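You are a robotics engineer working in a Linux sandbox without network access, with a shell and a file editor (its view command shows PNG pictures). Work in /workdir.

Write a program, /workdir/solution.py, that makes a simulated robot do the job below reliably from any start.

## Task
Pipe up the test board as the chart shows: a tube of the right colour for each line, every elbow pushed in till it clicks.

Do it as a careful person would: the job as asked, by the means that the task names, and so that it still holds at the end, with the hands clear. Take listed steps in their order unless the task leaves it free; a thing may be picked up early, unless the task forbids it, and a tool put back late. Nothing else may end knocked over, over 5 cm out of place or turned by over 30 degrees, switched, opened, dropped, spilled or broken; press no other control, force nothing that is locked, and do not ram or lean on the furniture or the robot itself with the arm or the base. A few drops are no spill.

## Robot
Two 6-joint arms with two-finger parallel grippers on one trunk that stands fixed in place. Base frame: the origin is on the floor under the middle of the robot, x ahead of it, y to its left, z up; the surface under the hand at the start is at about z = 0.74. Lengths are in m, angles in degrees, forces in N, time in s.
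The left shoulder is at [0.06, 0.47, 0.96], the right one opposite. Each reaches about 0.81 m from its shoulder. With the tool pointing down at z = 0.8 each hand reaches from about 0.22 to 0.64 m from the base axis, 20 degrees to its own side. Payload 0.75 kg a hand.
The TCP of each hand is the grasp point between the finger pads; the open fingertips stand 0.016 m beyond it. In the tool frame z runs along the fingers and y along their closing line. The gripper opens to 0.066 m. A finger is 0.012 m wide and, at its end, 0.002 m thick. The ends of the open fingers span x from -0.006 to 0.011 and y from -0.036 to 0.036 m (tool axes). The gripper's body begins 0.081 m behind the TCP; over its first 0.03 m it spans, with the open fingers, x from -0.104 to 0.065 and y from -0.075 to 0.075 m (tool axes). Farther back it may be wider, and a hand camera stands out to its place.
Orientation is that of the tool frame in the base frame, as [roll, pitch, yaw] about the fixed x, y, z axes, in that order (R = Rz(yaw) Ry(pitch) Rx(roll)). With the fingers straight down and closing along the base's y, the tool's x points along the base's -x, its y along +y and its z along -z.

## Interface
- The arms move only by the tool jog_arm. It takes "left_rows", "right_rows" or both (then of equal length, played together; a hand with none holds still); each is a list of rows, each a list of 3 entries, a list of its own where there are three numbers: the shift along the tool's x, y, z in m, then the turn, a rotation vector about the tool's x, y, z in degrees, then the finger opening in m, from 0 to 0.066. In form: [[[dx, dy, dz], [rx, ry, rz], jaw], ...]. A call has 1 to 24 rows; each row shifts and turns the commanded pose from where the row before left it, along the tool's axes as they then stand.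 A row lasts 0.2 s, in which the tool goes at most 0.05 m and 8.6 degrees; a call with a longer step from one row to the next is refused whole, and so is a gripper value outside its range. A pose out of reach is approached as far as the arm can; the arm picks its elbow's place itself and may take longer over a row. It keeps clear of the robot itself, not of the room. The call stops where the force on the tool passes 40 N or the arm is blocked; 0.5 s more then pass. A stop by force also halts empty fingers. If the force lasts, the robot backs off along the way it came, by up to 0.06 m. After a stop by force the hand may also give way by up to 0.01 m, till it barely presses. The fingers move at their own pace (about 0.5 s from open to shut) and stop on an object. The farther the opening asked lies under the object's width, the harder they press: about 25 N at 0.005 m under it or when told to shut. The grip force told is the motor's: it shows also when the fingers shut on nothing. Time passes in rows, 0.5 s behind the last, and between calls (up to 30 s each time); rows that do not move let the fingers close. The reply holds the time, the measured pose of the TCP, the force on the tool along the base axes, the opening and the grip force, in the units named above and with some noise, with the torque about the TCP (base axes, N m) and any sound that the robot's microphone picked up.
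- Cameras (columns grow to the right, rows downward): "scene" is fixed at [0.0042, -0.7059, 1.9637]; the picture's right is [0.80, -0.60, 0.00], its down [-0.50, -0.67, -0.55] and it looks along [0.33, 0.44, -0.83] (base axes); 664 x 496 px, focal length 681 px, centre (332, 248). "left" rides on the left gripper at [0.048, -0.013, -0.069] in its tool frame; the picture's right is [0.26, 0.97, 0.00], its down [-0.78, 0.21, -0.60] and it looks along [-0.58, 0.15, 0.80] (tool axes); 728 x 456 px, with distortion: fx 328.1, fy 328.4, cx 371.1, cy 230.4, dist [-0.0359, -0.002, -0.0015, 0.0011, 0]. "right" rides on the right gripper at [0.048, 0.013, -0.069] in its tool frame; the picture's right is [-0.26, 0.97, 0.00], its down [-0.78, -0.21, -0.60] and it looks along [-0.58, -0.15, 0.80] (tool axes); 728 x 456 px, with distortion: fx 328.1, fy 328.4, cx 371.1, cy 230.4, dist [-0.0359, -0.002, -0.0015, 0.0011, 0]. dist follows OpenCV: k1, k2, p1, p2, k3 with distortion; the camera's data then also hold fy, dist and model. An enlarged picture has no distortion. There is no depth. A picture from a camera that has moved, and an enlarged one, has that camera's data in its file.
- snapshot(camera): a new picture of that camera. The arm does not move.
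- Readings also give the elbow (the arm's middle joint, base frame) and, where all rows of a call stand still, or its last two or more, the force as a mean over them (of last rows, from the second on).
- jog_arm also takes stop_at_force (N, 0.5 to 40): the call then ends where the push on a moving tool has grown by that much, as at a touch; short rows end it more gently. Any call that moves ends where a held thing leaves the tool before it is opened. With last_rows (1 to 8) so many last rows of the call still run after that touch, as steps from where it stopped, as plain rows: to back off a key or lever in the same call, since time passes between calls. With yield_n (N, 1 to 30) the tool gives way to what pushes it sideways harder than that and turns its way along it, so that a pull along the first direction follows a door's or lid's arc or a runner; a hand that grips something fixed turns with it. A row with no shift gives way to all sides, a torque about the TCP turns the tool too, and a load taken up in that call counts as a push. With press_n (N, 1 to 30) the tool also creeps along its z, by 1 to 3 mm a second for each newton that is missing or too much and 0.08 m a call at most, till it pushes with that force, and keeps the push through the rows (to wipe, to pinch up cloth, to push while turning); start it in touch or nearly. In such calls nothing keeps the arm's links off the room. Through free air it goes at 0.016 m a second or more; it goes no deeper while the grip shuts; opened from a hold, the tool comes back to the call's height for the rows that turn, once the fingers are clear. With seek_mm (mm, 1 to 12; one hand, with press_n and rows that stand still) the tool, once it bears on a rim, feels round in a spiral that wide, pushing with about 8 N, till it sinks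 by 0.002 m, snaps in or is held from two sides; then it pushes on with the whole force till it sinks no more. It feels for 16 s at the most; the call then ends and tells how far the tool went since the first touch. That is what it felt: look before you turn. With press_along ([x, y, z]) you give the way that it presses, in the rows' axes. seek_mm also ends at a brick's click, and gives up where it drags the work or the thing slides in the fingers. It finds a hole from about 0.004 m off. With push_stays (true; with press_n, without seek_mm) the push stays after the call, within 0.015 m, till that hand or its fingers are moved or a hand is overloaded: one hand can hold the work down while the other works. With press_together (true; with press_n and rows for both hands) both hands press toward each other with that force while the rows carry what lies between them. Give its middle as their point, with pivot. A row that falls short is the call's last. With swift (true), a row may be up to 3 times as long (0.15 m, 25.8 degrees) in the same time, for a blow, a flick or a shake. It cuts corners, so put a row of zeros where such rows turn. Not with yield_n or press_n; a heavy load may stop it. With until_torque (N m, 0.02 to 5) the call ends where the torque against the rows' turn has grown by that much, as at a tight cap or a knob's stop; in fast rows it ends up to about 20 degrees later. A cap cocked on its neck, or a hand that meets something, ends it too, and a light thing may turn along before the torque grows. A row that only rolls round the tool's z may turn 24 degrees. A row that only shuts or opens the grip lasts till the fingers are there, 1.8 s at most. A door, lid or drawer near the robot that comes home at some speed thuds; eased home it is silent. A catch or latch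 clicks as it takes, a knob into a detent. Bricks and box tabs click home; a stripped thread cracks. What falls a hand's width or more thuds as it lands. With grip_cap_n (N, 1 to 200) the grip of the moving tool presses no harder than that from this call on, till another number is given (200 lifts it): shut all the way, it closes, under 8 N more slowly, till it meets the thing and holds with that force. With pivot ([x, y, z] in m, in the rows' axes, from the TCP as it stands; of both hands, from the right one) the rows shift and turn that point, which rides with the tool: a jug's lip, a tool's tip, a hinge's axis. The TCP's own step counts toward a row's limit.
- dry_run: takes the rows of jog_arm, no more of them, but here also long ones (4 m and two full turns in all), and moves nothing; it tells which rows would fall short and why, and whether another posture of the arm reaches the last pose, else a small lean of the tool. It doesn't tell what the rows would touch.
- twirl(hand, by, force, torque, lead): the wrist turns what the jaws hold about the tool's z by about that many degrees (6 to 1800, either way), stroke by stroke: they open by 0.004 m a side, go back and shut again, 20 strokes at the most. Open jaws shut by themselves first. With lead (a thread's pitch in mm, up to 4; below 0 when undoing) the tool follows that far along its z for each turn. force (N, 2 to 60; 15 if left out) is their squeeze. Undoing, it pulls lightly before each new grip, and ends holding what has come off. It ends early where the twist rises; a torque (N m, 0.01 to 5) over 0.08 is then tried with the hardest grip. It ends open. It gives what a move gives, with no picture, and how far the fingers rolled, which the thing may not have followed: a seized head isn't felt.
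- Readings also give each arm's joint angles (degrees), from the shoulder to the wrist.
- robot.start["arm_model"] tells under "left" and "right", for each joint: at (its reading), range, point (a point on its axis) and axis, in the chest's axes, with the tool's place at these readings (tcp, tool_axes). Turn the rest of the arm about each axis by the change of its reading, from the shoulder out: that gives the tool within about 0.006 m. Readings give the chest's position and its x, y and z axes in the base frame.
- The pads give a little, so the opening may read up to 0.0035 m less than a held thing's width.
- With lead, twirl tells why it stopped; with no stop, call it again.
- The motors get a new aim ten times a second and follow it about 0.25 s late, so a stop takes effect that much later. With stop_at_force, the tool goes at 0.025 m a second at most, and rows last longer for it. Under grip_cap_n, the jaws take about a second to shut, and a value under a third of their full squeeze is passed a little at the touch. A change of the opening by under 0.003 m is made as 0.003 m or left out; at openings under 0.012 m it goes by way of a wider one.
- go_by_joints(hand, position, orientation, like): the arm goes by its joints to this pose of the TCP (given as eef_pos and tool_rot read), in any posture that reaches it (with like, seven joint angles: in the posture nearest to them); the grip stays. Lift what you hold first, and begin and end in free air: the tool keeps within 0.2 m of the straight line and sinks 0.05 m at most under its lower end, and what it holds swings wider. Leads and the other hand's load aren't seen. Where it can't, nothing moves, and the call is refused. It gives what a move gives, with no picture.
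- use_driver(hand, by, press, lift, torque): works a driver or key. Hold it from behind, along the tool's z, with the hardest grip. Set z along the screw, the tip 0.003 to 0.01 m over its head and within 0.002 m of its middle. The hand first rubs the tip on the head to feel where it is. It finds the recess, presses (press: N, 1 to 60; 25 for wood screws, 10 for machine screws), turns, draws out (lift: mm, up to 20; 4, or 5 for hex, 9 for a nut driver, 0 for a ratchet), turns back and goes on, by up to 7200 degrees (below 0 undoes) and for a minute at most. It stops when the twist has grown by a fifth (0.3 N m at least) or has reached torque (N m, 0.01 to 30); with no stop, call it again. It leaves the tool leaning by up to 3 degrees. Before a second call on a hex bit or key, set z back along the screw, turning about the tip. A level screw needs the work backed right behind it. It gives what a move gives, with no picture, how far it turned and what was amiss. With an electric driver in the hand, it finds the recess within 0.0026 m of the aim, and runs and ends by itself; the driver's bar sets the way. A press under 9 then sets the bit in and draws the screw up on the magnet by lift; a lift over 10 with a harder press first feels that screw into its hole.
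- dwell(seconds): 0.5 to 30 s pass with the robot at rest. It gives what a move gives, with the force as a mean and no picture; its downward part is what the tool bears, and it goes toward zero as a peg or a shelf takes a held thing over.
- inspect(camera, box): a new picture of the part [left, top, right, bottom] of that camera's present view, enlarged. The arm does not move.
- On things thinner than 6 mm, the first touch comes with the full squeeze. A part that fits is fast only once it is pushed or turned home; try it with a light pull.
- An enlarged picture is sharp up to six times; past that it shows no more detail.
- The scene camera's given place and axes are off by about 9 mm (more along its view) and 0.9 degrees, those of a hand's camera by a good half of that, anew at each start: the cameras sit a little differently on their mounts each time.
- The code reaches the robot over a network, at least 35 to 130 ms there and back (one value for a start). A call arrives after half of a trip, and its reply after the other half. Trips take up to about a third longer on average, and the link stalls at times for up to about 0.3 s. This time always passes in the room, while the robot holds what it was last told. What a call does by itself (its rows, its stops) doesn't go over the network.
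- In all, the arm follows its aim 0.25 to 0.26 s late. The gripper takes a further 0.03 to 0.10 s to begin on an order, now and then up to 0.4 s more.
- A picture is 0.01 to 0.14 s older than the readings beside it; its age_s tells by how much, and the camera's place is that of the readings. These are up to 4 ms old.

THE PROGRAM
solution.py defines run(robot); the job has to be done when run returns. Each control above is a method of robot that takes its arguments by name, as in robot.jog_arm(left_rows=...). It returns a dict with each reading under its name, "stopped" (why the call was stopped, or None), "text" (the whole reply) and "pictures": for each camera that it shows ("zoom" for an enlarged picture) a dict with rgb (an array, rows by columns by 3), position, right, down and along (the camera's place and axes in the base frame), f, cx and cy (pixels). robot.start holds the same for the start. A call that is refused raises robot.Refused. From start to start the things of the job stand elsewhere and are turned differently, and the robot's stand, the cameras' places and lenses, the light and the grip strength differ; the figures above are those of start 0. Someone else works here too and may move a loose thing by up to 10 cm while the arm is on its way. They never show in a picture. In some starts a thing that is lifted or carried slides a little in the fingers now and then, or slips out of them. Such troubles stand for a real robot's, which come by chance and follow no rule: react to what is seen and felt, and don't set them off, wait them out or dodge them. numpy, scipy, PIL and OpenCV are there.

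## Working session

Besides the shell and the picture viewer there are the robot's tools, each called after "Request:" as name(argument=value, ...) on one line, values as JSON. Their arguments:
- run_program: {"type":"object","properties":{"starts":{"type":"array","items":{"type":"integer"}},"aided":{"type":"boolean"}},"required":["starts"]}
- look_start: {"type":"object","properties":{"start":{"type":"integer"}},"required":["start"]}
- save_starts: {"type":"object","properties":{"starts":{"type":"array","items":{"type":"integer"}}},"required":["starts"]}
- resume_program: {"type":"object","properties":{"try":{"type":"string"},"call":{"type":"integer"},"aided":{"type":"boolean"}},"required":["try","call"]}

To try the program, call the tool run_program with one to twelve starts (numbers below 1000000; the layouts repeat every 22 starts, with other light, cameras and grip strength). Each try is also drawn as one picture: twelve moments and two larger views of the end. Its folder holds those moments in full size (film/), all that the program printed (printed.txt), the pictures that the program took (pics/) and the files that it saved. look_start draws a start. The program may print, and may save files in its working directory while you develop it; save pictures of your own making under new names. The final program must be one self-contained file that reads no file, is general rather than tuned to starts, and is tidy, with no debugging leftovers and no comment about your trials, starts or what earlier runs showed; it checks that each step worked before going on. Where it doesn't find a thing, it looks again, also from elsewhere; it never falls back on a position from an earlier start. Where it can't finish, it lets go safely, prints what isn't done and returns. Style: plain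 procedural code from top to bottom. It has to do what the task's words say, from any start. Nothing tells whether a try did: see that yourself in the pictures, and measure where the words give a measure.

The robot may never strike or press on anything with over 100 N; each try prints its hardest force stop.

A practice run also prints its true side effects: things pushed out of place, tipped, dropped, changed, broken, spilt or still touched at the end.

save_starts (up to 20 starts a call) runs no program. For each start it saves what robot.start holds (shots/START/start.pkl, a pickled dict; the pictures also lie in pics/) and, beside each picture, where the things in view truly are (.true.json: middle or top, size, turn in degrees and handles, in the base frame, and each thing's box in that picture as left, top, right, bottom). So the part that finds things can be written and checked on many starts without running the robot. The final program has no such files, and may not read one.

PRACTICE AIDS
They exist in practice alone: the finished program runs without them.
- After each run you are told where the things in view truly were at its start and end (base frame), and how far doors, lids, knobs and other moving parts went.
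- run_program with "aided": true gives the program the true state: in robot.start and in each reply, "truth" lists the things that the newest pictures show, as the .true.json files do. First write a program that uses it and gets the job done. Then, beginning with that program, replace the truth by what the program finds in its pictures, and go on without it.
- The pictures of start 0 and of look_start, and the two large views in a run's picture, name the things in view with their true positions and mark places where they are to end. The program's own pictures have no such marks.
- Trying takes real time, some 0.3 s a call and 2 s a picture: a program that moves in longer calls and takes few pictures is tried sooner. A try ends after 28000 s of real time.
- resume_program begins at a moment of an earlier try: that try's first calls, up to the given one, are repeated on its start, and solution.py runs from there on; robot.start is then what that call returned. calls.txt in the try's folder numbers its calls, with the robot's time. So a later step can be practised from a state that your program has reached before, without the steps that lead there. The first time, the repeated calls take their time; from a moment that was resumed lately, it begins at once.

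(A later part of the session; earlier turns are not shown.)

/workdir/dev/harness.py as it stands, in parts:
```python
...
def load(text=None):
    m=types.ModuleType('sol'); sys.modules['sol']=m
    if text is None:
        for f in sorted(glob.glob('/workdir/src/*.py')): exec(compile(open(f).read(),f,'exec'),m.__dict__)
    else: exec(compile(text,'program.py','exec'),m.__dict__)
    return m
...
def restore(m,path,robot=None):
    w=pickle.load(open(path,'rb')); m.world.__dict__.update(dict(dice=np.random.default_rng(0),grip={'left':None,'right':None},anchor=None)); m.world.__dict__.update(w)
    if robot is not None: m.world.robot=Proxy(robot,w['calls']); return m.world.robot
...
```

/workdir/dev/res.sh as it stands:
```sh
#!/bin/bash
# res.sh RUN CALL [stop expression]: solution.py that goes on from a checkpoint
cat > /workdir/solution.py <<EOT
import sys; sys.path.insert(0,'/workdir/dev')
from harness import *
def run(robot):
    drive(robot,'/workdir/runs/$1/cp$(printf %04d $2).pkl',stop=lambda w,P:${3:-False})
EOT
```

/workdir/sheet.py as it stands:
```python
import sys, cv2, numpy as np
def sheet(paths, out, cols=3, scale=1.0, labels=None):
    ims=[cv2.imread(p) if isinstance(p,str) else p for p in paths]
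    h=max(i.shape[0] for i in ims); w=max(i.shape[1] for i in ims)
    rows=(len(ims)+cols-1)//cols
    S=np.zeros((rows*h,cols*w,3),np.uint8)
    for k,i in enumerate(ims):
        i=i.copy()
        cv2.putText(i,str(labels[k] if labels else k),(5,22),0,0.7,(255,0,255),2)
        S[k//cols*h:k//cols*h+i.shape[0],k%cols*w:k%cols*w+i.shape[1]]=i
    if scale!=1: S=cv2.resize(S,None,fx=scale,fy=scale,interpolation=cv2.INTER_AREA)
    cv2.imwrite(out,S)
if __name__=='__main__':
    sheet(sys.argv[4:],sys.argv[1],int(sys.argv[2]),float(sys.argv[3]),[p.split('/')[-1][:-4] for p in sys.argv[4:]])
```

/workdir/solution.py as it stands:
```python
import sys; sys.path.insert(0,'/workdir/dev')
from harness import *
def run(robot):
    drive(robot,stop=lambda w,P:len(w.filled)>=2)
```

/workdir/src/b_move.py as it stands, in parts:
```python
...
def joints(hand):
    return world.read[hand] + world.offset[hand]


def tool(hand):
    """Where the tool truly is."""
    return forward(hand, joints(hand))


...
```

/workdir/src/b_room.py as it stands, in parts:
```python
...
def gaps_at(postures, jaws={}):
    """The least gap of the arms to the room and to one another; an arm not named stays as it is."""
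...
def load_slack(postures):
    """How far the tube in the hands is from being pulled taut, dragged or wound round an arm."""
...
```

```bash
cd /workdir; cat src/f_table.py src/g_take.py
```

```text
# ---------------------------------------------------------------- finding the tubes on the table

def side_of_table(hand, step):
    """Points all over the part of the table that a hand picks from."""
    return lattice(np.array([0.48, -0.02 - 0.28 * SIDE[hand], TABLE_Z]), (0.27, 0.25, 0), step)[:, :, 0]


def unhidden(view):
    """The pixels of a hand's picture that its own open fingers leave free."""
    mask = np.ones(view.rgb.shape[:2], np.uint8)
    balls = hand_balls(view.hand, JAW_OPEN)[:FINGER_BALLS]
    middles = place(view.pose @ inverse(world.mount[view.hand]), balls[:, :3])
    for pixel, radius in zip(project(view, middles), (balls[:, 3] + 0.003) / pixel_size(view, middles)):
        cv2.circle(mask, pixel.astype(int).tolist(), int(radius), 0, -1)
    return mask


def look_over(hand, points, count, distance=0.34, facing=UP):
    """Pictures that between them show each point of a surface from several directions."""
    draw, lens = world.dice.uniform, world.lens[hand]
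    aims = points[world.dice.integers(len(points), size=2000)]
    poses = aim_camera(hand, aims, distance * draw(0.9, 1.15, 2000), draw(0, 55 + 50 * (1 - facing[2]), 2000) * DEG,
                       outward(hand, points.mean(axis=0)) + draw(-90, 90, 2000) * DEG, draw(-np.pi, np.pi, 2000), 0.4)
    q, margin = solve_joints(hand, poses)
    q = q[(margin > 8 * DEG) & (poses[:, 2, 3] > 0.92)][:500]
    q = q[gaps_at({hand: q}) > 0.03]
    cameras = camera_at(hand, q)
    pixels, sights = project(lens, points, cameras), points - cameras[:, None, :3, 3]
    worth = (in_picture(lens, pixels, 8) * sample(unhidden(lens), pixels)
             * np.clip(2 + 5 * (-unit(sights) @ facing - 0.9), 0, 1) * np.clip(3.5 - 2 * length(sights) / distance, 0, 1))
    seen, novelty, chosen = np.zeros(len(points)), np.ones(worth.shape), []
    for _ in range(count):
        n = np.argmax((worth * novelty) @ 0.55 ** seen)
        seen += worth[n] * novelty[n]
        novelty = np.minimum(novelty, 1 - worth[n] * np.maximum(0, 1 - angle_between(sights, sights[n]) / (25 * DEG)))
        chosen.append(q[n])
    views = []
    set_jaw(hand, JAW_OPEN)
    while chosen:
        if go({hand: chosen.pop(int(np.argmin(length(np.array(chosen) - joints(hand)))))}):
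            views.append(snapshot(hand))
    return views


def evidence(views, maps, points, prior=0.7):
    """The mean, over the views that show each point, of what their maps hold there."""
    total, count = 0, 0
    for view, image in zip(views, maps):
        pixels = project(view, points)
        values = sample(image, pixels) * in_picture(view, pixels)[..., None]
        total, count = total + values[..., 1:], count + values[..., :1]
    return total / (count + prior), count[..., 0]


def stack_maps(view, layers):
    """Maps for `evidence`: where the picture counts, and the layers there."""
    return np.float32(np.dstack([np.ones(view.rgb.shape[:2])] + layers) * unhidden(view)[..., None])


def colour_maps(views, colour):
    """For each view, how much each pixel looks like the middle of a tube, and of an elbow."""
    maps = []
    for view in views:
        pixels = np.dstack(np.meshgrid(*[np.linspace(0, size - 1, 16) for size in view.rgb.shape[1::-1]]))
        sights = rays(view, pixels)
        scale = (view.pose[2, 3] - TABLE_Z) / np.maximum(-sights[:, 2], 0.3) * (sights @ view.pose[:3, 2]) / view.focal[0]
        strength = colour_strength(view, colour)
        strength -= np.maximum(cv2.morphologyEx(strength, cv2.MORPH_OPEN, np.ones((41, 41))), -0.1)
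        depth = depth_in(stands_out(strength, 0.3)) * cv2.resize(scale.reshape(16, 16), view.rgb.shape[1::-1])
        maps.append(stack_maps(view, [cv2.GaussianBlur(np.clip((depth + 0.003) / 0.005, 0, 1), (0, 0), 0.7),
                                      np.clip((depth - 0.0028) / 0.003, 0, 1) * (depth < 0.012)]))
    return maps


def find_elbows(views, maps, ground):
    """Middles of the coloured lumps that the views show over the points `ground`."""
    near = np.any([(evidence(views, maps, ground + [0, 0, z])[0][..., 1] > 0.15) for z in (0.008, 0.02, 0.032)], axis=0)
    points = (ground[near][:, None] + lattice(0.022 * UP, (0.001, 0.001, 0.018), 0.002).reshape(-1, 3)).reshape(-1, 3)
    elbows, maps = [], [image.copy() for image in maps]
    while len(points):
        score = evidence(views, maps, points)[0][:, 1]
        if score.max() < 0.3:
            break
        gaps = length(points - points[score.argmax()])
        elbows.append(np.average(points, axis=0, weights=(gaps < 0.01) * np.maximum(score - 0.6 * score.max(), 0)))
        for view, image in zip(views, maps):
            cv2.circle(image, project(view, elbows[-1]).astype(int).tolist(),
                       int(0.016 / max(pixel_size(view, elbows[-1]), 1e-4)), (0.5, 0, 0), -1)
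        points = points[score > 0.25]
    return np.array(elbows).reshape(-1, 3)


STEP, STUB = 0.005, 0.02


def first_in_cell(states, size):
    """Which of the states are the first in their cell of a grid."""
    return np.sort(np.unique(np.floor(states / size) @ 331.0 ** np.arange(states.shape[1]), return_index=True)[1])


def trace(views, maps, start, ends):
    """For each of `ends`, the best line of the tube's colour to it from `start`, with its score."""
    heads = unit(lattice(0, (4, 4, 4), 1).reshape(-1, 3) + 0.01)
    lines, scores = (start + STUB * heads)[:, None], np.zeros(len(heads))
    bends = np.array([[0, 0]] + [[bend * np.cos(a), bend * np.sin(a)] for bend, count in ((0.16, 6), (0.4, 8), (0.8, 8), (1.5, 8))
                                 for a in np.arange(count) * 2 * np.pi / count])
    best = [(-np.inf, None)] * len(ends)
    for count in range(1, 50):
        aside = unit(np.cross(heads, UP + 0.001))
        onward = unit(heads[:, None] + bends @ np.stack([aside, np.cross(aside, heads)], axis=1))
        points = lines[:, -1:] + STEP * onward
        again = (length(points[:, :, None] - lines[:, None, :-3]) < 0.004).any(axis=2)
        total = (scores[:, None] + evidence(views, maps, points)[0] @ [1, -0.5] - 0.7 - 0.3 * length(bends) ** 1.3 - 0.7 * again
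                 - 300 * np.maximum(0, TABLE_Z - points[..., 2])).ravel()
        order, states = np.argsort(-total), np.concatenate([points, 0.005 * onward], axis=2).reshape(-1, 6)
        order = order[first_in_cell(states[order], 0.0028)]
        leaders = first_in_cell(states[order], 0.008)[:90]
        order = order[np.union1d(leaders, np.arange(min(50, len(order))))]
        lines = np.concatenate([lines[order // len(bends)], points.reshape(-1, 1, 3)[order]], axis=1)
        heads, scores = onward.reshape(-1, 3)[order], total[order]
        for n, end in enumerate(ends):
            arrived = (scores - 300 * np.maximum(0, length(lines[:, -1] + STUB * heads - end) - 0.007)
                       - 120 * np.abs(STUB + count * STEP + length(lines[:, -1] - end) - TUBE_LENGTH))
            if arrived.max() > best[n][0]:
                best[n] = arrived.max(), np.vstack([start, lines[arrived.argmax()], end])
    return best


def find_tubes(views, ground):
    """The loose tubes that the views show: colour, and middle line from elbow to elbow."""
    tubes = []
    for colour in COLOURS:
        maps = colour_maps(views, colour)
        elbows = find_elbows(views, maps, ground)
        found = [(score, a, b, line) for a in range(len(elbows))
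                 for b, (score, line) in enumerate(trace(views, maps, elbows[a], elbows)) if a != b and score > -14]
        used, taken = set(), np.zeros((1, 3))
        for score, a, b, line in sorted(found, key=lambda entry: -entry[0]):
            if not used & {a, b} and np.mean(length(line[:, None] - taken).min(axis=1) < 0.005) < 0.4:
                used, taken = used | {a, b}, np.vstack([taken, line])
                tubes.append(Record(colour=colour, line=line, score=score))
    return tubes


# ---------------------------------------------------------------- taking an elbow in the air

WIDTH = {"body": 0.013, "stem": 0.006, "tube": 0.004}


def pause(seconds):
    take_readings(world.robot.dwell(seconds=seconds))


def body_grasps(leans):
    """Tool poses, in an elbow's frame, that hold its body and leave the stem on the camera's side."""
    rot = turn(1, leans) @ turn(2, np.where(leans > 0, np.pi, 0))
    return frame(rot, -0.007 * rot[..., 2])


def stem_grasps():
    """Tool poses, in an elbow's frame, that hold its stem, and how much less good each one is."""
    slants, bearings, rolls = (v.ravel() * DEG for v in np.meshgrid([20, 40, 60, 80], np.arange(0, 360, 30), [180, 0]))
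    rot = turn(2, bearings) @ turn(1, np.pi + slants) @ turn(2, rolls)
    return (frame(rot, [0, 0, 0.0268] - (0.013 - 0.003 * np.sin(slants))[:, None] * rot[..., 2]),
            np.abs(slants - 40 * DEG) + 0.6 * (rolls == 0))


def backed_off(pose, distance):
    return shifted(pose, -np.asarray(distance)[..., None] * pose[..., :3, 2])


def view_postures(hand, point, distance, eyes_before=(), dip=15, fixed={}):
    """Postures from which a camera sees a point, about `dip` degrees below it and from a new side."""
    draw = world.dice.uniform
    poses = aim_camera(hand, point, distance * draw(0.85, 1.15, 4000), draw(10, 105, 4000) * DEG,
                       outward(hand, point) + draw(-100, 100, 4000) * DEG, draw(-np.pi, np.pi, 4000))
    eyes = (poses @ world.mount[hand])[:, :3, 3]
    costs = 3 * (np.arcsin(unit(eyes - point)[:, 2]) - dip * DEG) ** 2
    for eye in eyes_before:
        costs += 3 * np.maximum(0, np.abs(unit(point - eyes) @ unit(point - eye)) - 0.65)
    other = arm_balls(OTHER[hand], fixed.get(OTHER[hand], joints(OTHER[hand])))
    for n, goals in best_postures({hand: poses}, costs, 0.025, fixed):
        sight = np.linspace(eyes[n], point + 0.03 * unit(eyes[n] - point), 20), np.linspace(0.005, 0.012, 20)
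        if ball_gaps(sight, other) > 0:
            yield n, goals


def look_at(hand, point, distance, eyes_before=(), dip=15):
    go_to_first(view_postures(hand, point, distance, eyes_before, dip), "look at the elbow")
    return snapshot(hand)


def eye(hand):
    return camera_at(hand, joints(hand))[:3, 3]


def thickness(views, colour, points):
    """For each view, how deep the points lie within what has that colour."""
    depths = []
    for view in views:
        pixels = project(view, points)
        depth = sample(depth_in(has_colour(view, colour)), pixels) * pixel_size(view, points)
        depths.append(np.where(in_picture(view, pixels), depth, -0.01))
    return np.array(depths)


def lattice(middle, half, step):
    return middle + np.stack(np.meshgrid(*[np.arange(-h, h + step / 2, step) for h in half], indexing="ij"), axis=-1)


def find_bulk(views, colour, points):
    """The middle of the elbow that the views show among the points, if they do show one."""
    depths = thickness(views, colour, points)
    score = np.sort(np.minimum(depths, 0.016 - depths), axis=0)[max(0, len(views) - 3)]
    if score.max() < 0.0035:
        return None
    return points[(score > 0.003) & (length(points - points[score.argmax()]) < 0.018)].mean(axis=0)


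def wait_till_still(hand, colour, point):
    """A close picture of a hanging elbow once it has stopped swinging."""
    for _ in range(8):
        views = [close_up(hand, point, 0.05)]
        for _ in range(2):
            time.sleep(0.15)
            views.append(close_up(hand, point, 0.05))
        if views[0] is None:
            break
        scale = pixel_size(views[0], point)
        depths = [depth_in(has_colour(view, colour)) * scale for view in views]
        swing = max(np.abs(depth - depths[0])[depths[0] > 0.003].max(initial=0) for depth in depths[1:])
        note("swing", swing)
        if swing < 0.0012:
            return views[-1]
        pause(np.clip(swing * 2000, 3, 15))
    raise Setback("the elbow does not come to rest")


def find_hanging(hand, colour, middle, half):
    """The pose of an elbow that hangs somewhere about `middle`, and points of the tube near it."""
    points = lattice(middle, half, 0.003).reshape(-1, 3)
    views, details, spot = [], [], None
    for _ in range(6):
        views.append(look_at(hand, middle if spot is None else spot, 0.27 if spot is None else 0.18,
                             [view.pose[:3, 3] for view in views[-2:]]))
        if len(views) == 1:
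            wait_till_still(hand, colour, middle)
            views = [snapshot(hand)]
        spot = find_bulk(views[-4:], colour, points) if len(views) > 1 else None
        details.append(spot is not None and close_up(hand, spot, 0.04) or views[-1])
        if spot is not None and len(views) > 2:
            elbow, cost = match_elbow(details[-3:], colour, any_way_round(spot))
            elbow, share = sharpen_elbow(details[-3:], colour, elbow)
            note("hanging", cost, share, elbow[:3, 3], "stem", elbow[:3, 2], "arm", elbow[:3, 0], views=details[-3:], elbow=elbow)
            if share > 0.55:
                around = lattice(spot + [0, 0, 0.02], (0.06, 0.06, 0.07), 0.0025).reshape(-1, 3)
                around = around[ray_free(elbow, around)]
                return elbow, around[thickness(views[-3:], colour, around).min(axis=0) > 0]
    raise Setback("the hanging elbow was not found")


def ray_free(elbow, points):
    return length(points - place(elbow, BULK)) > 0.022


def arrange(taker, shown, elbows, show_costs, grasps, grasp_costs, jaw):
    """Choose among poses of the holding hand, each with the elbow's pose, and among grasps for the other."""
    holder = OTHER[taker]
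    held, held_cost = posture_cost(holder, shown)
    held_cost = show_costs + np.where(show_costs < 0, 0, held_cost + 0.15 * length(held - joints(holder)))
    usable = np.nonzero(np.isfinite(held_cost))[0]
    poses = elbows[usable, None] @ grasps
    (at, at_cost), (before, before_cost) = posture_cost(taker, poses), posture_cost(taker, backed_off(poses, 0.05))
    cost = grasp_costs + at_cost + before_cost + 0.5 * np.maximum(0, poses[..., 2, 2]) + held_cost[usable, None]
    order = np.argsort(cost, axis=None)[:min(np.isfinite(cost).sum(), 3000)]
    for first in range(0, len(order), 100):
        m, g = np.unravel_index(order[first:first + 100], cost.shape)
        near, far = ({holder: held[usable[m]], taker: q[m, g]} for q in (at, before))
        bodies = [(middles[:, FINGER_BALLS:], radii[FINGER_BALLS:]) for middles, radii in (arm_balls(hand, near[hand]) for hand in HANDS)]
        free = ((gaps_at(near, {taker: jaw}) > 0.0025) & (gaps_at(far, {taker: jaw}) > 0.012) & (ball_gaps(*bodies) > 0.012)
                & (np.minimum(*[room_gaps(balls) for balls in bodies]) > 0.04) & (load_slack(far) > 0))
        if free.any():
            n = free.argmax()
            note("arranged", usable[m[n]], g[n], cost[m[n], g[n]], "taker z", poses[m[n], g[n], :3, 2], "holder z", shown[usable[m[n]], :3, 2])
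            return usable[m[n]], grasps[g[n]]
    raise Setback("no way to take the elbow was found")


def meeting_points(count, low=False):
    """Places over the board where both hands can work on an elbow; low ones for a hanging end."""
    if world.anchor is not None:
        return world.anchor + world.dice.uniform([-0.14, -0.14, 0.07], [0.06, 0.14, 0.19], (count, 3))
    return world.dice.uniform([0.34, -0.09, 1.07], [0.47, 0.09, 1.17], (count, 3)) - 0.18 * low * UP


def tube_costs(hand, grasps, jaw, tube):
    """How much the tube, given as points in the elbow's frame, is in the way of each grasp."""
    if not len(tube):
        return np.zeros(len(grasps))
    tube = tube[::len(tube) // 150 + 1]
    balls = hand_balls(hand, jaw)
    gaps = np.min([ball_gaps((place(backed_off(grasps, back), balls[:, :3]), balls[:, 3]), (tube, np.zeros(len(tube))))
                   for back in (0, 0.015, 0.03, 0.05)], axis=0)
    return 500 * np.maximum(0, 0.004 - gaps)


def refit(views, colour, expected):
    """The pose of an elbow that is about as expected, and the share of its outline that fits."""
    stray = world.dice.normal(0, [0.25] * 3 + [0.002] * 3, (40, 6))
    elbow, cost = match_elbow(views, colour, expected @ nudge(stray), dark=0)
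    elbow, share = sharpen_elbow(views, colour, elbow)
    note("refit", cost, share, "shift", (inverse(expected) @ elbow)[:3, 3] * 1000, "turn", rotvec(expected[:3, :3].T @ elbow[:3, :3]) / DEG, views=views, elbow=elbow)
    return elbow, share


def held_elbow(hand):
    return tool(hand) @ world.grip[hand].elbow


def hold(hand, kind, elbow):
    world.grip[hand] = Record(kind=kind, elbow=elbow, outlet=place(elbow, OUTLET))


def check_grips():
    for hand in HANDS:
        if world.grip[hand] and opening(hand) < WIDTH[world.grip[hand].kind] - 0.0032:
            world.grip[hand] = None
            raise Setback(f"the tube slipped out of the {hand} hand")


def views_of_held(holder):
    return [close_up(hand, place(held_elbow(holder), [0, 0, 0.012]), 0.03) for hand in HANDS]


def see_held(holder, views):
    """Measure anew how the elbow sits in a hand."""
    check_grips()
    views = [view for view in views if view]
    elbow, share = sharpen_elbow(views, world.colour, held_elbow(holder))
    note("held", share, "shift", (inverse(held_elbow(holder)) @ elbow)[:3, 3] * 1000, "turn", rotvec(held_elbow(holder)[:3, :3].T @ elbow[:3, :3]) / DEG, views=views, elbow=elbow)
    if share < 0.6:
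        elbow, share = max((elbow, share), refit(views, world.colour, held_elbow(holder)), key=lambda fit: fit[1])
    if share < 0.3:
        raise Setback("the elbow is not in the fingers as it should be")
    hold(holder, world.grip[holder].kind, inverse(tool(holder)) @ elbow)


def close_on(taker, aim, grasp, kind):
    """Go in from where the hand waits, and close on the elbow whose pose `aim` gives."""
    glide(taker, backed_off(aim() @ grasp, 0.012), stride=0.015)
    settle(taker, backed_off(aim() @ grasp, 0.012), 0.002, 2)
    glide(taker, aim() @ grasp, stride=0.008)
    note("settled", settle(taker, aim() @ grasp, 0.0013, 3))
    expected = inverse(tool(taker)) @ aim()
    set_jaw(taker, 0)
    note("opening", opening(taker))
    if not -0.0028 < opening(taker) - WIDTH[kind] < 0.0012:
        let_go(taker)
        raise Setback("the fingers missed the elbow")
    expected[1, 3] = 0
    hold(taker, kind, expected)


def let_go(hand, back=0.05):
    """Open a hand and draw it back along its fingers."""
    set_jaw(hand, min(opening(hand) + 0.014, JAW_OPEN))
    world.grip[hand] = None
    for distance in (back, 0.6 * back, 0.3 * back):
        path = straight(hand, backed_off(tool(hand), distance))
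        if path is not None:
            return follow({hand: path}, stride=0.02)


def take_free_end(taker, kind, grasps, costs, middle, reach):
    """Take an elbow that hangs, or sticks out, from the other hand within `reach` of `middle`."""
    holder, jaw = OTHER[taker], WIDTH[kind] + 0.022
    hangs = world.grip[holder].kind != "tube"
    for _ in range(5):
        check_grips()
        elbow, tube = find_hanging(taker, world.colour, middle, (reach,) * 3)
        now = tool(holder)
        if hangs:
            world.hanging = elbow[:3, 3] - outlet(holder, joints(holder))
        in_way = tube_costs(taker, grasps, jaw, place(inverse(elbow), tube))
        swivel, lean = turn(2, world.dice.uniform(-np.pi, np.pi, 2000)), world.dice.normal(0, [0.4, 0.4, 0], (2000, 3))
        spots = meeting_points(2000, hangs)
        swivel[0], lean[0], spots[0] = np.eye(3), 0, elbow[:3, 3]
        turned = swivel @ Rotation.from_rotvec(lean).as_matrix()
        carried = swivel if hangs else turned
        shown = frame(turned @ now[:3, :3], spots - carried @ (elbow[:3, 3] - now[:3, 3]))
        elbows = frame(carried @ elbow[:3, :3], spots)
        choice, grasp = arrange(taker, shown, elbows, np.append(-1.5, length(lean[1:])), grasps, costs + in_way, jaw)
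        if choice == 0:
            set_jaw(taker, jaw)
            travel(taker, backed_off(elbow @ grasp, 0.05))
            return close_on(taker, lambda: shifted(elbow, tool(holder)[:3, 3] - now[:3, 3]), grasp, kind)
        park(taker)
        travel(holder, shown[choice], stride=0.02)
        middle, reach = place(elbows[choice], BULK), 0.06
    raise Setback("the elbow does not hang as needed")


def take_over(taker, kind, grasps, costs):
    """Take the elbow out of the other hand."""
    holder, jaw = OTHER[taker], WIDTH[kind] + 0.018
    set_jaw(taker, jaw)
    look_at(taker, held_elbow(holder)[:3, 3], 0.17, [eye(holder)])
    see_held(holder, views_of_held(holder))
    elbows = frame(Rotation.random(6000, random_state=world.dice).as_matrix(), meeting_points(6000))
    shown = elbows @ inverse(world.grip[holder].elbow)
    toward = -UP if world.anchor is None else unit(world.anchor - elbows[:, :3, 3])
    choice, grasp = arrange(taker, shown, elbows, 1 - np.sum(elbows[:, :3, 0] * toward, axis=1), grasps, costs, jaw)
    waiting = backed_off(elbows[choice] @ grasp, 0.05)
    if not go({holder: solve_joints(holder, shown[choice])[0], taker: solve_joints(taker, waiting)[0]}, stride=0.03):
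        park(taker)
        travel(holder, shown[choice], stride=0.03)
        travel(taker, waiting)
    see_held(holder, views_of_held(holder))
    close_on(taker, lambda: held_elbow(holder), grasp, kind)
    let_go(holder)
```

```bash
cd /workdir; cat src/h_pick.py src/i_insert.py src/z_main.py
```

```text
# ---------------------------------------------------------------- picking a tube up

PICK_JAW = 0.022


def survey(hand):
    """Find the loose tubes on a hand's side: where they were last, or else all over it."""
    park(OTHER[hand])
    aims, ground = (side_of_table(hand, step).reshape(-1, 3) for step in (0.03, 0.004))
    known = world.tubes[hand]
    if known:
        lines = np.vstack([tube.line[::3] for tube in known])
        aims = aims[length(aims[:, None, :2] - lines[:, :2]).min(axis=1) < 0.05]
    views = look_over(hand, aims, 7 if known else 10)
    world.tubes[hand] = find_tubes(views, ground[room_distance(ground + 0.025 * UP) > 0.003])
    world.last_survey = hand
    note("tubes", hand, *[f"{tube.colour}:{tube.score:.0f}" for tube in world.tubes[hand]])
    if known and len(world.tubes[hand]) < len(known):
        world.tubes[hand] = []
        survey(hand)


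def tube_balls(tubes):
    """Balls that fill tubes and their elbows."""
    middles = np.vstack([tube.line for tube in tubes])
    return middles, np.concatenate([np.r_[0.014, np.full(len(tube.line) - 2, 0.0025), 0.014] for tube in tubes])


def burden(tube, tubes):
    """How many of the other tubes lie on this one."""
    own, count = tube_balls([tube]), 0
    for other in tubes:
        middles, radii = tube_balls([other])
        offsets = middles - own[0][:, None]
        over = length(offsets[..., :2]) < np.maximum(radii, own[1][:, None]) + 0.002
        count += other is not tube and bool(np.any(over & (offsets[..., 2] > 0.0005)))
    return count


def finger_costs(hand, poses, jaws, others):
    """How much the balls `others` are in the way of a hand that comes down to poses and closes."""
    gaps = []
    for back, jaw in [(0.04, jaws[0]), (0.02, jaws[0])] + [(0, jaw) for jaw in jaws]:
        balls = hand_balls(hand, jaw)
        gaps.append(ball_gaps((place(backed_off(poses, back), balls[:, :3]), balls[:, 3]), others))
    return 400 * np.maximum(0, 0.004 - np.min(gaps, axis=0))


def tube_grasp(hand, tube, tubes):
    """The best way to pinch a tube near one of its elbows."""
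    line = tube.line.copy()
    line[2:-2] = (line[1:-3] + 2 * line[2:-2] + line[3:-1]) / 4
    choices = []
    for path in (line, line[::-1]):
        for n in range(4, 22):
            along = unit(path[n + 1] - path[n - 1])
            across = unit(np.cross(along, UP))
            pitch, lean, flip = (v.ravel() * DEG for v in np.meshgrid(np.arange(-45, 46, 15), np.arange(-30, 31, 15), [0, 180]))
            rot = np.column_stack([along, across, np.cross(along, across)]) @ turn(0, lean) @ turn(1, pitch) @ turn(2, flip)
            poses = frame(rot, path[n] - (TIP - 0.007) * rot[..., 2])
            balls = hand_balls(hand, PICK_JAW)
            sunk = np.maximum(0, TABLE_Z - (place(poses, balls[:, :3])[..., 2] - balls[:, 3]).min(axis=1))
            poses = backed_off(poses, sunk / np.maximum(-rot[:, 2, 2], 0.3))
            cost = (abs(STUB + (n - 1) * STEP - 0.05) / 0.03 + 300 * max(0, 0.04 - length(path[n] - path[0]))
                    + 1.5 * angle_between(path[n + 2] - path[n], path[n] - path[n - 2]) + 1.5 * pitch ** 2 + lean ** 2
                    + 2 * (1 + rot[:, 2, 2]) + 0.3 * (flip > 0) + 150 * sunk + 1500 * np.maximum(0, sunk - 0.006)
                    + posture_cost(hand, poses)[1] + posture_cost(hand, shifted(poses, 0.05 * UP))[1])
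            middles, radii = tube_balls(tubes)
            foreign = (length(middles - path[n]) > 0.02) | (length(middles[:, None] - path[n - 3:n + 6]).min(axis=1) > 0.002)
            for k in np.argsort(cost)[:4]:
                if np.isfinite(cost[k]):
                    gap = room_gaps(arm_balls(hand, solve_joints(hand, shifted(poses[k], 0.01 * UP))[0], PICK_JAW))
                    total = (cost[k] + 600 * max(0, 0.006 - gap) + world.dice.uniform(0, 0.1 + world.mishaps)
                             + finger_costs(hand, poses[k], (PICK_JAW, 0.012, 0.004), (middles[foreign], radii[foreign])))
                    choices.append(Record(cost=total, pose=poses[k], path=path, at=n, low=sunk[k] > 0.003))
    return min(choices, key=lambda choice: choice.cost, default=Record(cost=np.inf))


def tube_offset(hand, colour, grasp):
    """How far to the side of the fingers' middle the hand's camera sees the tube; None if it is gone."""
    view = close_up(hand, grasp.path[grasp.at], 0.04)
    if view is None:
        return 0
    shifts = np.arange(-0.008, 0.0081, 0.0005)
    points = grasp.path[grasp.at - 2:grasp.at + 3] + shifts[:, None, None] * grasp.pose[:3, 1]
    depth = np.minimum(thickness([view], colour, points)[0], 0.002).mean(axis=1)
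    note("offset", shifts[depth.argmax()], depth.max(), image=view.rgb[..., ::-1])
    return shifts[depth.argmax()] if depth.max() > -0.001 else None


def pick(hand, tube, grasp):
    """Pinch a tube, and peel it off the table till it hangs from the hand."""
    set_jaw(hand, PICK_JAW)
    travel(hand, backed_off(grasp.pose, 0.06))
    glide(hand, backed_off(grasp.pose, 0.025), stride=0.02)
    offset = tube_offset(hand, tube.colour, grasp)
    if offset is None:
        glide(hand, backed_off(grasp.pose, 0.06))
        raise Setback("the tube is no longer where it was")
    pose = shifted(grasp.pose, offset * grasp.pose[:3, 1])
    settle(hand, backed_off(pose, 0.015), 0.002, 2)
    glide(hand, shifted(pose, -0.002 * grasp.low * UP), stride=0.008)
    note("down", place(inverse(pose), tool(hand)[:3, 3]), grasp.low, grasp.cost)
    set_jaw(hand, 0)
    spot = place(inverse(tool(hand)), grasp.path[grasp.at]) * [1, 0, 1]
    if not 0.001 < opening(hand) < 0.0045:
        let_go(hand)
        raise Setback("the fingers missed the tube")
    along = unit(tool(hand)[:3, :3].T @ (grasp.path[grasp.at + 1] - grasp.path[grasp.at - 1]))
    grip = Record(kind="tube", outlet=spot + 0.02 * along, stub=place(inverse(tool(hand)), grasp.path[0]))
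    glide(hand, shifted(tool(hand), 0.05 * UP), stride=0.015)
    draw, far = world.dice.uniform, grasp.path[-1]
    spots = draw([0.3, -0.3, 0], [0.6, 0.3, 0], (3000, 3)) + [0, -0.2 * SIDE[hand], TABLE_Z + 0.33]
    poses = tool_pose(spots, draw(0, 70, 3000) * DEG, outward(hand, far) + draw(-1, 1, 3000), draw(-np.pi, np.pi, 3000))
    lower = posture_cost(hand, shifted(poses, -0.14 * UP))[1]
    costs = 25 * length((spots - far)[:, :2]) + lower + (poses[:, :3, :3] @ along)[:, 2]
    top = go_to_first(((n, {hand: solve_joints(hand, shifted(poses[n], -0.14 * UP))[0]})
                       for n, _ in best_postures({hand: poses}, costs)), "lift the tube", stride=0.025)
    glide(hand, poses[top], stride=0.02)
    world.grip[hand], world.hanging = grip, (STEP * grasp.at - TUBE_LENGTH + 0.015) * UP
    check_grips()


def present(hand):
    """Hold the tube over the board, with its short end toward the other hand."""
    draw, stub = world.dice.uniform, world.grip[hand].stub
    spots = meeting_points(3000)
    poses = tool_pose(spots, draw(20, 100, 3000) * DEG, outward(hand, spots.mean(axis=0)) + draw(-1, 1, 3000), draw(-np.pi, np.pi, 3000))
    poses = shifted(poses, spots - place(poses, stub))
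    wanted = unit(world.shoulder[OTHER[hand]] - spots.mean(axis=0) + 0.3 * UP)
    go_to_first(best_postures({hand: poses}, 2 * angle_between(poses[:, :3, :3] @ stub - poses[:, :3, 2] * TIP, wanted) ** 2),
                "show the tube", stride=0.025)
    return place(tool(hand), stub)


# ---------------------------------------------------------------- pushing an elbow home

STIFFNESS = np.array([240, 240, 240, 90, 90, 30])  # of the joints, in N m per radian
SEATED = 0.0134  # how far the stem goes in
BEARINGS = np.arange(0, 360, 5) * DEG
LEANS = np.array([30, 35, 40]) * DEG


def mouth(port):
    return place(world.board, PORTS[port])


def seatings(hand, port, elbow):
    """Tool poses that seat an elbow, held as given, in a port, one for each bearing of its arm; and their costs."""
    seats = frame(turn(2, BEARINGS) @ turn(0, np.pi), mouth(port) + (STEM_TIP[2] - SEATED) * UP)
    poses = seats @ inverse(elbow)
    q, costs = posture_cost(hand, poses)
    middles, radii = arm_balls(hand, q, 0.026)
    gaps = room_distance(middles) - radii
    costs = costs + posture_cost(hand, shifted(poses, 0.04 * UP))[1] + 300 * np.maximum(0, 0.012 - gaps[:, FINGER_BALLS:].min(axis=1))
    tube = place(seats, np.linspace([0.01, 0, 0], [0.07, 0, 0], 13))
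    for other in PORTS:
        if other != port:
            near = np.exp(-(length((tube - mouth(other))[..., :2]) / 0.015) ** 2) * np.linspace(1, 0.3, 13)
            costs = costs + (1 if other in world.filled else 2) * near.max(axis=1)
    return poses, np.where(gaps.min(axis=1) > -0.002, costs, np.inf)


def seating_cost(hand, port, elbow):
    return seatings(hand, port, elbow)[1].min()


def stretch():
    """Draw the tube straight between the hands, to take out the bends that it has kept."""
    draw = world.dice
    middles, rot = draw.uniform([0.33, -0.06, 0.92], [0.5, 0.06, 1.15], (20000, 3)), Rotation.random(20000, random_state=draw).as_matrix()
    poses, costs = {}, 0
    for hand, way in zip(HANDS, (0, np.pi)):
        awry = draw.normal(0, 0.3, (20000, 3)) * [0, 1, 1]
        end = frame(rot @ turn(2, way), middles) @ frame(turn(0, draw.uniform(-np.pi, np.pi, 20000)), (0.0015 - SPAN / 2, 0, 0))
        poses[hand] = end @ frame(Rotation.from_rotvec(awry).as_matrix()) @ inverse(frame(origin=OUTLET)) @ inverse(world.grip[hand].elbow)
        costs = costs + 2 * length(awry) ** 2
    world.span = SPAN
    go_to_first(best_postures(poses, costs), "straighten the tube", stride=0.025)
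    world.span = SPAN - 0.015


def over_port(hand, port):
    """Bring the elbow over a port, with the other hand's camera on it; returns the seating tool pose."""
    poses, costs = seatings(hand, port, world.grip[hand].elbow)
    point = mouth(port) + 0.03 * UP

    def choices():
        for n in np.argsort(costs + world.dice.uniform(0, 0.1 + world.mishaps, len(costs)))[:30]:
            if np.isfinite(costs[n]):
                q = solve_joints(hand, shifted(poses[n], (SEATED + 0.04) * UP))[0]
                views = view_postures(OTHER[hand], point, 0.22, [camera_at(hand, q)[:3, 3]], 35, {hand: q})
                for _, goals in itertools.islice(views, 1):
                    yield n, goals
    return poses[go_to_first(choices(), "port " + port, stride=0.03)]


def aligned_on(view, port):
    """A view, shifted so that the port's ring is exactly where the board's plan has it."""
    if view is not None:
        rings = find_rings(view, frame(origin=mouth(port)), 0.016, 0.016, 0, 0.0004)
        note("ring", view.hand, rings[length(rings) < 0.004] * 1000)
        for ring in rings[length(rings) < 0.004][:1]:
            view.pose = shifted(view.pose, -ring)
    return view


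def insert(hand, port):
    """Put the held elbow's stem into a port and push it home; True once it has clicked."""
    seat = over_port(hand, port)

    def tip():
        return place(held_elbow(hand), STEM_TIP) - mouth(port)

    def upright_at(offset):
        rot = seat[:3, :3] @ world.grip[hand].elbow[:3, :3]
        arm = unit(rot[:, 0] * [1, 1, 0])
        return frame(np.column_stack([arm, np.cross(-UP, arm), -UP]), mouth(port) + offset + STEM_TIP[2] * UP) @ inverse(world.grip[hand].elbow)

    see_held(hand, views_of_held(hand))
    glide(hand, upright_at(0.014 * UP), stride=0.01)
    see_held(hand, [aligned_on(close_up(side, mouth(port) + 0.018 * UP, 0.04), port) for side in HANDS])
    for attempt in range(7):
        aim = 0.002 * (attempt > 0) * turn(2, attempt * 120 * DEG + (attempt > 3) * 60 * DEG)[:, 0]
        for height in (0.008, 0.003):
            glide(hand, upright_at(aim + height * UP), stride=0.006)
        for _ in range(8):
            if length((tip() - aim)[:2]) < 0.0012:
                break
            glide(hand, upright_at(aim + np.clip(tip()[2] - 0.0005, 0.001, 0.003) * UP), stride=0.006)
        note("above", tip() * 1000)
        glide(hand, upright_at(tip() * [1, 1, 0] - 0.004 * UP), stride=0.003)
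        for _ in range(3):
            note("down", tip() * 1000)
            if tip()[2] < -0.0028:
                break
            glide(hand, upright_at(aim - 0.0045 * UP), stride=0.003)
        if tip()[2] < -0.0022 and push_home(hand, tip, upright_at):
            return True
        glide(hand, upright_at(tip() * [1, 1, 0] + 0.008 * UP), stride=0.006)
    return False


def push_home(hand, tip, upright_at):
    """Push straight down with a growing force till the elbow clicks."""
    over = tip() * [1, 1, 0]
    lead = np.clip(world.command[hand] - world.read[hand] - sag(hand, joints(hand)), -STICTION, STICTION)

    def push(force):
        q = solve_joints(hand, upright_at(over + tip()[2] * UP))[0]
        heights = place(forward(hand, q + np.vstack([np.zeros(6), 1e-5 * np.eye(6)])) @ world.grip[hand].elbow, STEM_TIP)[:, 2]
        lean = (heights[0] - heights[1:]) / 1e-5 * force / STIFFNESS
        reply = send({hand: (q - world.offset[hand] + sag(hand, q) + np.sign(force) * lead + lean)[None]}, stride=0.006, rest=2)
        note("push", force, tip() * 1000, reply[hand + "_ft_force"])
        return reply

    for force in (4, 7, 10, 13, 16, 20, 24, 28):
        reply = push(force)
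        if "snap" in str(reply.get("heard")):
            push(force)
            push(0)
            return True
        if reply["stopped"] or (force >= 10 and tip()[2] > -0.004):
            break
    push(0)
    return False


def leave(hand, port):
    """Let go of a seated elbow and rise from it."""
    set_jaw(hand, 0.026)
    world.grip[hand] = None
    world.filled.add(port)
    glide(hand, shifted(tool(hand), 0.05 * UP), stride=0.02)


# ---------------------------------------------------------------- the job

def park(hand):
    travel(hand, tool_pose([0.33, -0.42 * SIDE[hand], 1.02], 10 * DEG, 0, 0))


def seating_grasps(hand, port):
    """The grasps on an elbow's body with which a hand can seat it in a port, and their costs."""
    grasps = body_grasps(LEANS)
    return grasps, np.array([seating_cost(hand, port, inverse(grasp)) for grasp in grasps])


def inserter_for(line, picker):
    """The hand that is to push a line's elbows in: the one that reaches both its ports the better."""
    return min(HANDS, key=lambda hand: sum(seating_grasps(hand, port)[1].min() for port in line.ports) + 0.3 * (hand == picker))


def take_short_end(picker, inserter, port):
    taker, middle = OTHER[picker], present(picker)
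    if taker == inserter:
        grasps, costs = seating_grasps(inserter, port)
        others = body_grasps(np.array([-110, -80, -50, -25, 20, 60, 85, 110]) * DEG)
        take_free_end(taker, "body", np.concatenate([grasps, others]), np.append(costs - costs.min(), [2.5] * len(others)), middle, 0.06)
    else:
        take_free_end(taker, "stem", *stem_grasps(), middle, 0.06)
    let_go(picker)
    world.hanging = -0.24 * UP


def take_other_end(helper):
    holder = OTHER[helper]
    take_free_end(helper, "stem", *stem_grasps(), outlet(holder, joints(holder)) - 0.2 * UP, 0.085)


def next_tube(lines):
    """The hand, tube, grasp and line to go on with: a tube that lies on top and is easy to take."""
    options = []
    for hand in HANDS:
        tubes = world.tubes[hand]
        for tube in tubes:
            wanted = [line for line in lines if line.colour == tube.colour]
            if wanted:
                grasp = tube_grasp(hand, tube, tubes)
                cost = grasp.cost + 4 * burden(tube, tubes) + max(0, -tube.score - 5) + 0.5 * lines.index(wanted[0])
                options.append((cost, hand, tube, grasp, wanted[0]))
    return min(options, key=lambda option: option[0])[1:]


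def fetch_tube():
    """Choose the next tube and its line, and pick it up."""
    for hand in HANDS:
        if hand in world.unsure:
            survey(hand)
            world.unsure.discard(hand)
    hand, tube, grasp, line = next_tube(world.lines)
    if hand != world.last_survey:
        world.unsure.add(hand)
        return
    line.inserter = inserter_for(line, hand)
    line.ports.sort(key=lambda port: length(mouth(port)[:2] - [0.35, 0]))
    note("next", hand, line, grasp.cost, burden(tube, world.tubes[hand]))
    world.line, world.colour, world.last_survey = line, line.colour, None
    park(OTHER[hand])
    pick(hand, tube, grasp)
    world.tubes[hand].remove(tube)


def seat(line):
    """Seat the elbow that the inserter holds in the line's next port."""
    port = next(port for port in line.ports if port not in world.filled)
    if not insert(line.inserter, port):
        raise Setback(f"the elbow did not click into port {port}")
    leave(line.inserter, port)
    if world.filled.issuperset(line.ports):
        world.lines.remove(line)
        world.anchor = None
    else:
        world.anchor = mouth(port) + (STEM_TIP[2] - SEATED) * UP


def next_step():
    """Do what comes next, going by what the hands hold."""
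    check_grips()
    holders = [hand for hand in HANDS if world.grip[hand]]
    if not holders:
        return fetch_tube()
    line = world.line
    inserter, helper = line.inserter, OTHER[line.inserter]
    port = next(port for port in line.ports if port not in world.filled)
    if world.grip[holders[0]].kind == "tube":
        take_short_end(holders[0], inserter, port)
    elif len(holders) == 2:
        stretch()
        seat(line)
    elif holders == [helper]:
        take_over(inserter, "body", *seating_grasps(inserter, port))
    elif seating_cost(inserter, port, world.grip[inserter].elbow) > seating_grasps(inserter, port)[1].min() + 2:
        take_over(helper, "stem", *stem_grasps())
    elif world.anchor is None:
        take_other_end(helper)
    else:
        seat(line)


def begin(robot):
    start = robot.start
    world.robot = robot
    world.shoulder = {hand: np.round(start["chest position"], 3) + start["arm_model"][hand]["point"][1] for hand in HANDS}
    world.offset = {hand: np.zeros(6) for hand in HANDS}
    world.mount = {hand: nominal_mount(hand) for hand in HANDS}
    world.calibration = np.zeros(28)
    world.board = frame(turn(2, -np.pi / 2), [0.46, -0.03, TABLE_Z + PORT_HEIGHT])
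    world.chart = chart_pose(np.array([0, 0.17, 0])), (-0.36, -0.17, -0.3), (0.36, 0.15, 0)
    world.read = {}
    world.dice = np.random.default_rng(0)
    world.grip = {hand: None for hand in HANDS}
    world.tubes = {hand: [] for hand in HANDS}
    world.anchor, world.span, world.filled, world.mishaps = None, SPAN - 0.015, set(), 0
    world.unsure, world.last_survey = set(HANDS), None
    take_readings(start)
    world.command = dict(world.read)
    world.jaw = {hand: JAW_OPEN for hand in HANDS}
    world.camera_bias = {hand: start["pictures"][hand]["position"] - (tool(hand) @ world.mount[hand])[:3, 3]
                         for hand in HANDS}
    world.lens = {hand: make_view(hand, start["pictures"][hand]) for hand in HANDS}


def work():
    while world.lines:
        checkpoint()
        next_step()


def run(robot):
    begin(robot)
    calibrate()
    world.lines = read_chart()
    work()
```

```bash
cd /workdir; ls runs/027_start3 runs/027_start0; dev/res.sh 027_start3 57 "len(w.filled)>=2"; cat dev/last.sh dev/notes.sh dev/py
```

```text
runs/027_start0:
calls.txt
cp0057.pkl
end.pkl
film
film.png
log.txt
pics
printed.txt
program.py
rec.pkl
solution.py

runs/027_start3:
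calls.txt
cp0057.pkl
end.pkl
film
film.png
log.txt
pics
printed.txt
program.py
rec.pkl
solution.py
#!/bin/bash
# last.sh N cols scale : sheet of the last N pictures of the newest try
d=${4:-$(ls -d /workdir/runs/* | tail -1)}; cd $d/pics; python3 /workdir/sheet.py /workdir/tmp/a.png $2 $3 $(ls *.png | sort -n | tail -$1)
#!/bin/bash
# notes.sh cols scale [pattern] [dir]: sheet of the note pictures of the newest try
d=${4:-$(ls -d /workdir/runs/* | tail -1)}; cd $d; rm -f /workdir/tmp/a.png; python3 /workdir/sheet.py /workdir/tmp/a.png $1 $2 $(ls n*${3}*.jpg)
#!/bin/bash
rm -f /workdir/tmp/a.png; ulimit -v 2500000; OMP_NUM_THREADS=1 OPENBLAS_NUM_THREADS=1 PYTHONPATH=/workdir/dev:/workdir:$PYTHONPATH timeout ${T:-300} python3 -u "$@" 2>&1
```

Request:
resume_program(try="027_start3", call=57, aided=true)

```text
start 3: the program ran to its end; ended at 269 s after 94 calls; force stops 0; side effects: tb yellow4 b is still touched; picture: runs/028_start3/film.png
truly, at the start (base frame, m): blue air tube middle [0.366, 0.219, 0.754]; blue elbow middle [0.267, 0.232, 0.753], turned -97.0 degrees; blue elbow middle [0.495, 0.209, 0.746], turned 166.0 degrees; blue air tube middle [0.64, -0.257, 0.743]; blue elbow middle [0.588, -0.142, 0.746], turned -179.0 degrees; blue elbow middle [0.624, -0.33, 0.747], turned 141.0 degrees; blue air tube middle [0.632, 0.353, 0.747]; blue elbow middle [0.513, 0.352, 0.747], turned 127.0 degrees; blue elbow middle [0.675, 0.383, 0.748], turned 177.0 degrees; yellow air tube middle [0.391, 0.128, 0.744]; yellow elbow middle [0.284, 0.112, 0.746], turned -151.0 degrees; yellow elbow middle [0.491, 0.158, 0.746], turned -92.0 degrees; yellow air tube middle [0.402, -0.384, 0.755]; yellow elbow middle [0.353, -0.372, 0.746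], turned 150.0 degrees; yellow elbow middle [0.525, -0.387, 0.746], turned -180.0 degrees; red air tube middle [0.462, 0.323, 0.751]
truly, at the end (base frame, m): blue air tube middle [0.366, 0.219, 0.754]; blue elbow middle [0.267, 0.232, 0.753], turned -97.0 degrees; blue elbow middle [0.495, 0.209, 0.746], turned 166.0 degrees; blue air tube middle [0.64, -0.257, 0.743]; blue elbow middle [0.588, -0.142, 0.746], turned -179.0 degrees; blue elbow middle [0.624, -0.33, 0.747], turned 141.0 degrees; blue air tube middle [0.632, 0.353, 0.747]; blue elbow middle [0.513, 0.352, 0.747], turned 127.0 degrees; blue elbow middle [0.675, 0.383, 0.748], turned 177.0 degrees; yellow air tube middle [0.391, 0.128, 0.744]; yellow elbow middle [0.284, 0.112, 0.746], turned -151.0 degrees; yellow elbow middle [0.491, 0.158, 0.746], turned -92.0 degrees; yellow air tube middle [0.377, -0.13, 1.011]; yellow elbow middle [0.394, -0.133, 0.918], turned -152.0 degrees; yellow elbow middle [0.375, -0.078, 1.075], turned -157.0 degrees; red air tube middle [0.462, 0.323, 0.751]
ended by Setback('no way was found to look at the elbow')
filled 0 mishaps 0 calls 151 real 118
```

```bash
cd /workdir; cat runs/028_start3/log.txt; ls runs/028_start3
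```

```text
[57 0s] == step {'left': None, 'right': None}  0
[80 135s] tubes left red:2 yellow:1 blue:4 blue:4
[104 182s] tubes right yellow:4 green:3 blue:5
[104 182s] next right namespace(colour='yellow', ports=['AUX', 'C'], inserter='right') 0.383 0
[109 196s] offset 0.0 0.0019
[111 198s] down [ 0.0022  0.001  -0.0007] False 0.383
[115 206s] == step {'left': None, 'right': 'tube'}  0
[121 213s] swing 0.0036
[125 221s] swing 0.0072
[129 237s] swing 0.0001
[137 248s] hanging 0.04 0.7879 [ 0.3707 -0.0691  1.0832] stem [ 0.2955 -0.35   -0.8889] arm [ 0.2947 -0.8517  0.4333]
[137 248s] arranged 0 62 -0.3752 taker z [-0.2474 -0.8577  0.4508] holder z [ 0.4334  0.3823 -0.8161]
[147 264s] settled 0.0019
[148 265s] opening 0.0045
[150 268s] == step {'left': 'stem', 'right': None}  0
[151 269s] Traceback (most recent call last):
  File "/workdir/dev/harness.py", line 40, in drive
    if cp: m.take_readings(robot.start); (after or (lambda m:m.work()))(m)
                                         ~~~~~~~~~~~~~~~~~~~~~~~~~~~~~~^^^
  File "/workdir/dev/harness.py", line 40, in <lambda>
    if cp: m.take_readings(robot.start); (after or (lambda m:m.work()))(m)
                                                             ~~~~~~^^
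  File "/workdir/src/z_main.py", line 133, in work
    next_step()
    ~~~~~~~~~^^
  File "/workdir/src/z_main.py", line 98, in next_step
    take_over(inserter, "body", *seating_grasps(inserter, port))
    ~~~~~~~~~^^^^^^^^^^^^^^^^^^^^^^^^^^^^^^^^^^^^^^^^^^^^^^^^^^^
  File "/workdir/src/g_take.py", line 265, in take_over
    look_at(taker, held_elbow(holder)[:3, 3], 0.17, [eye(holder)])
    ~~~~~~~^^^^^^^^^^^^^^^^^^^^^^^^^^^^^^^^^^^^^^^^^^^^^^^^^^^^^^^
  File "/workdir/src/g_take.py", line 47, in look_at
    go_to_first(view_postures(hand, point, distance, eyes_before, dip), "look at the elbow")
    ~~~~~~~~~~~^^^^^^^^^^^^^^^^^^^^^^^^^^^^^^^^^^^^^^^^^^^^^^^^^^^^^^^^^^^^^^^^^^^^^^^^^^^^^
  File "/workdir/src/b_room.py", line 196, in go_to_first
    raise Setback("no way was found to " + what)
sol.Setback: no way was found to look at the elbow

calls.txt
cp0057.pkl
cp0115.pkl
cp0150.pkl
end.pkl
film
film.png
log.txt
n0109_offset.jpg
n0137_hanging.jpg
pics
printed.txt
program.py
rec.pkl
solution.py
```

View /workdir/runs/028_start3/film.png

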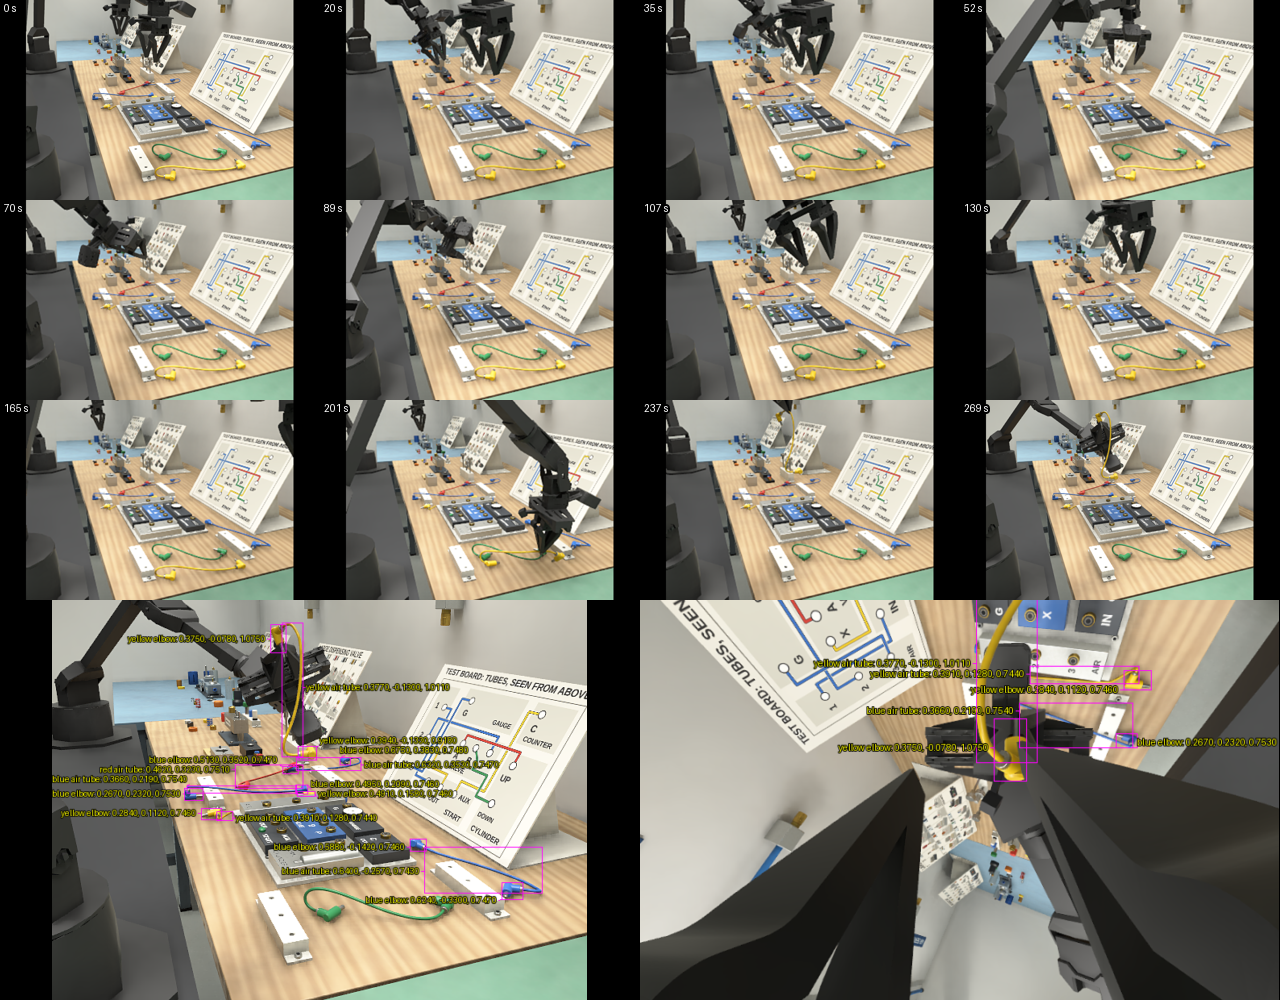

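```bash
cd /workdir; cat > tmp/t.py <<'E'
from harness import *
m=load(); restore(m,'runs/028_start3/end.pkl'); w=m.world
print(m.load_slack({'right':m.joints('right')[None]}), w.hanging, m.gaps_at({'right':m.joints('right')[None]}))
print(m.joints('left')/m.DEG, m.tool('left'))
E
dev/py tmp/t.py; dev/notes.sh 1 0.8
```

```text
[0.0007] [-0.   -0.   -0.24] [0.0906]
[ 44.8972  48.1954  72.4416 127.8966  81.6122  27.141 ] [[-0.2524 -0.9367 -0.2428  0.3809]
 [ 0.5024  0.0876 -0.8602 -0.0698]
 [ 0.827  -0.3391  0.4485  1.0523]
 [ 0.      0.      0.      1.    ]]
```

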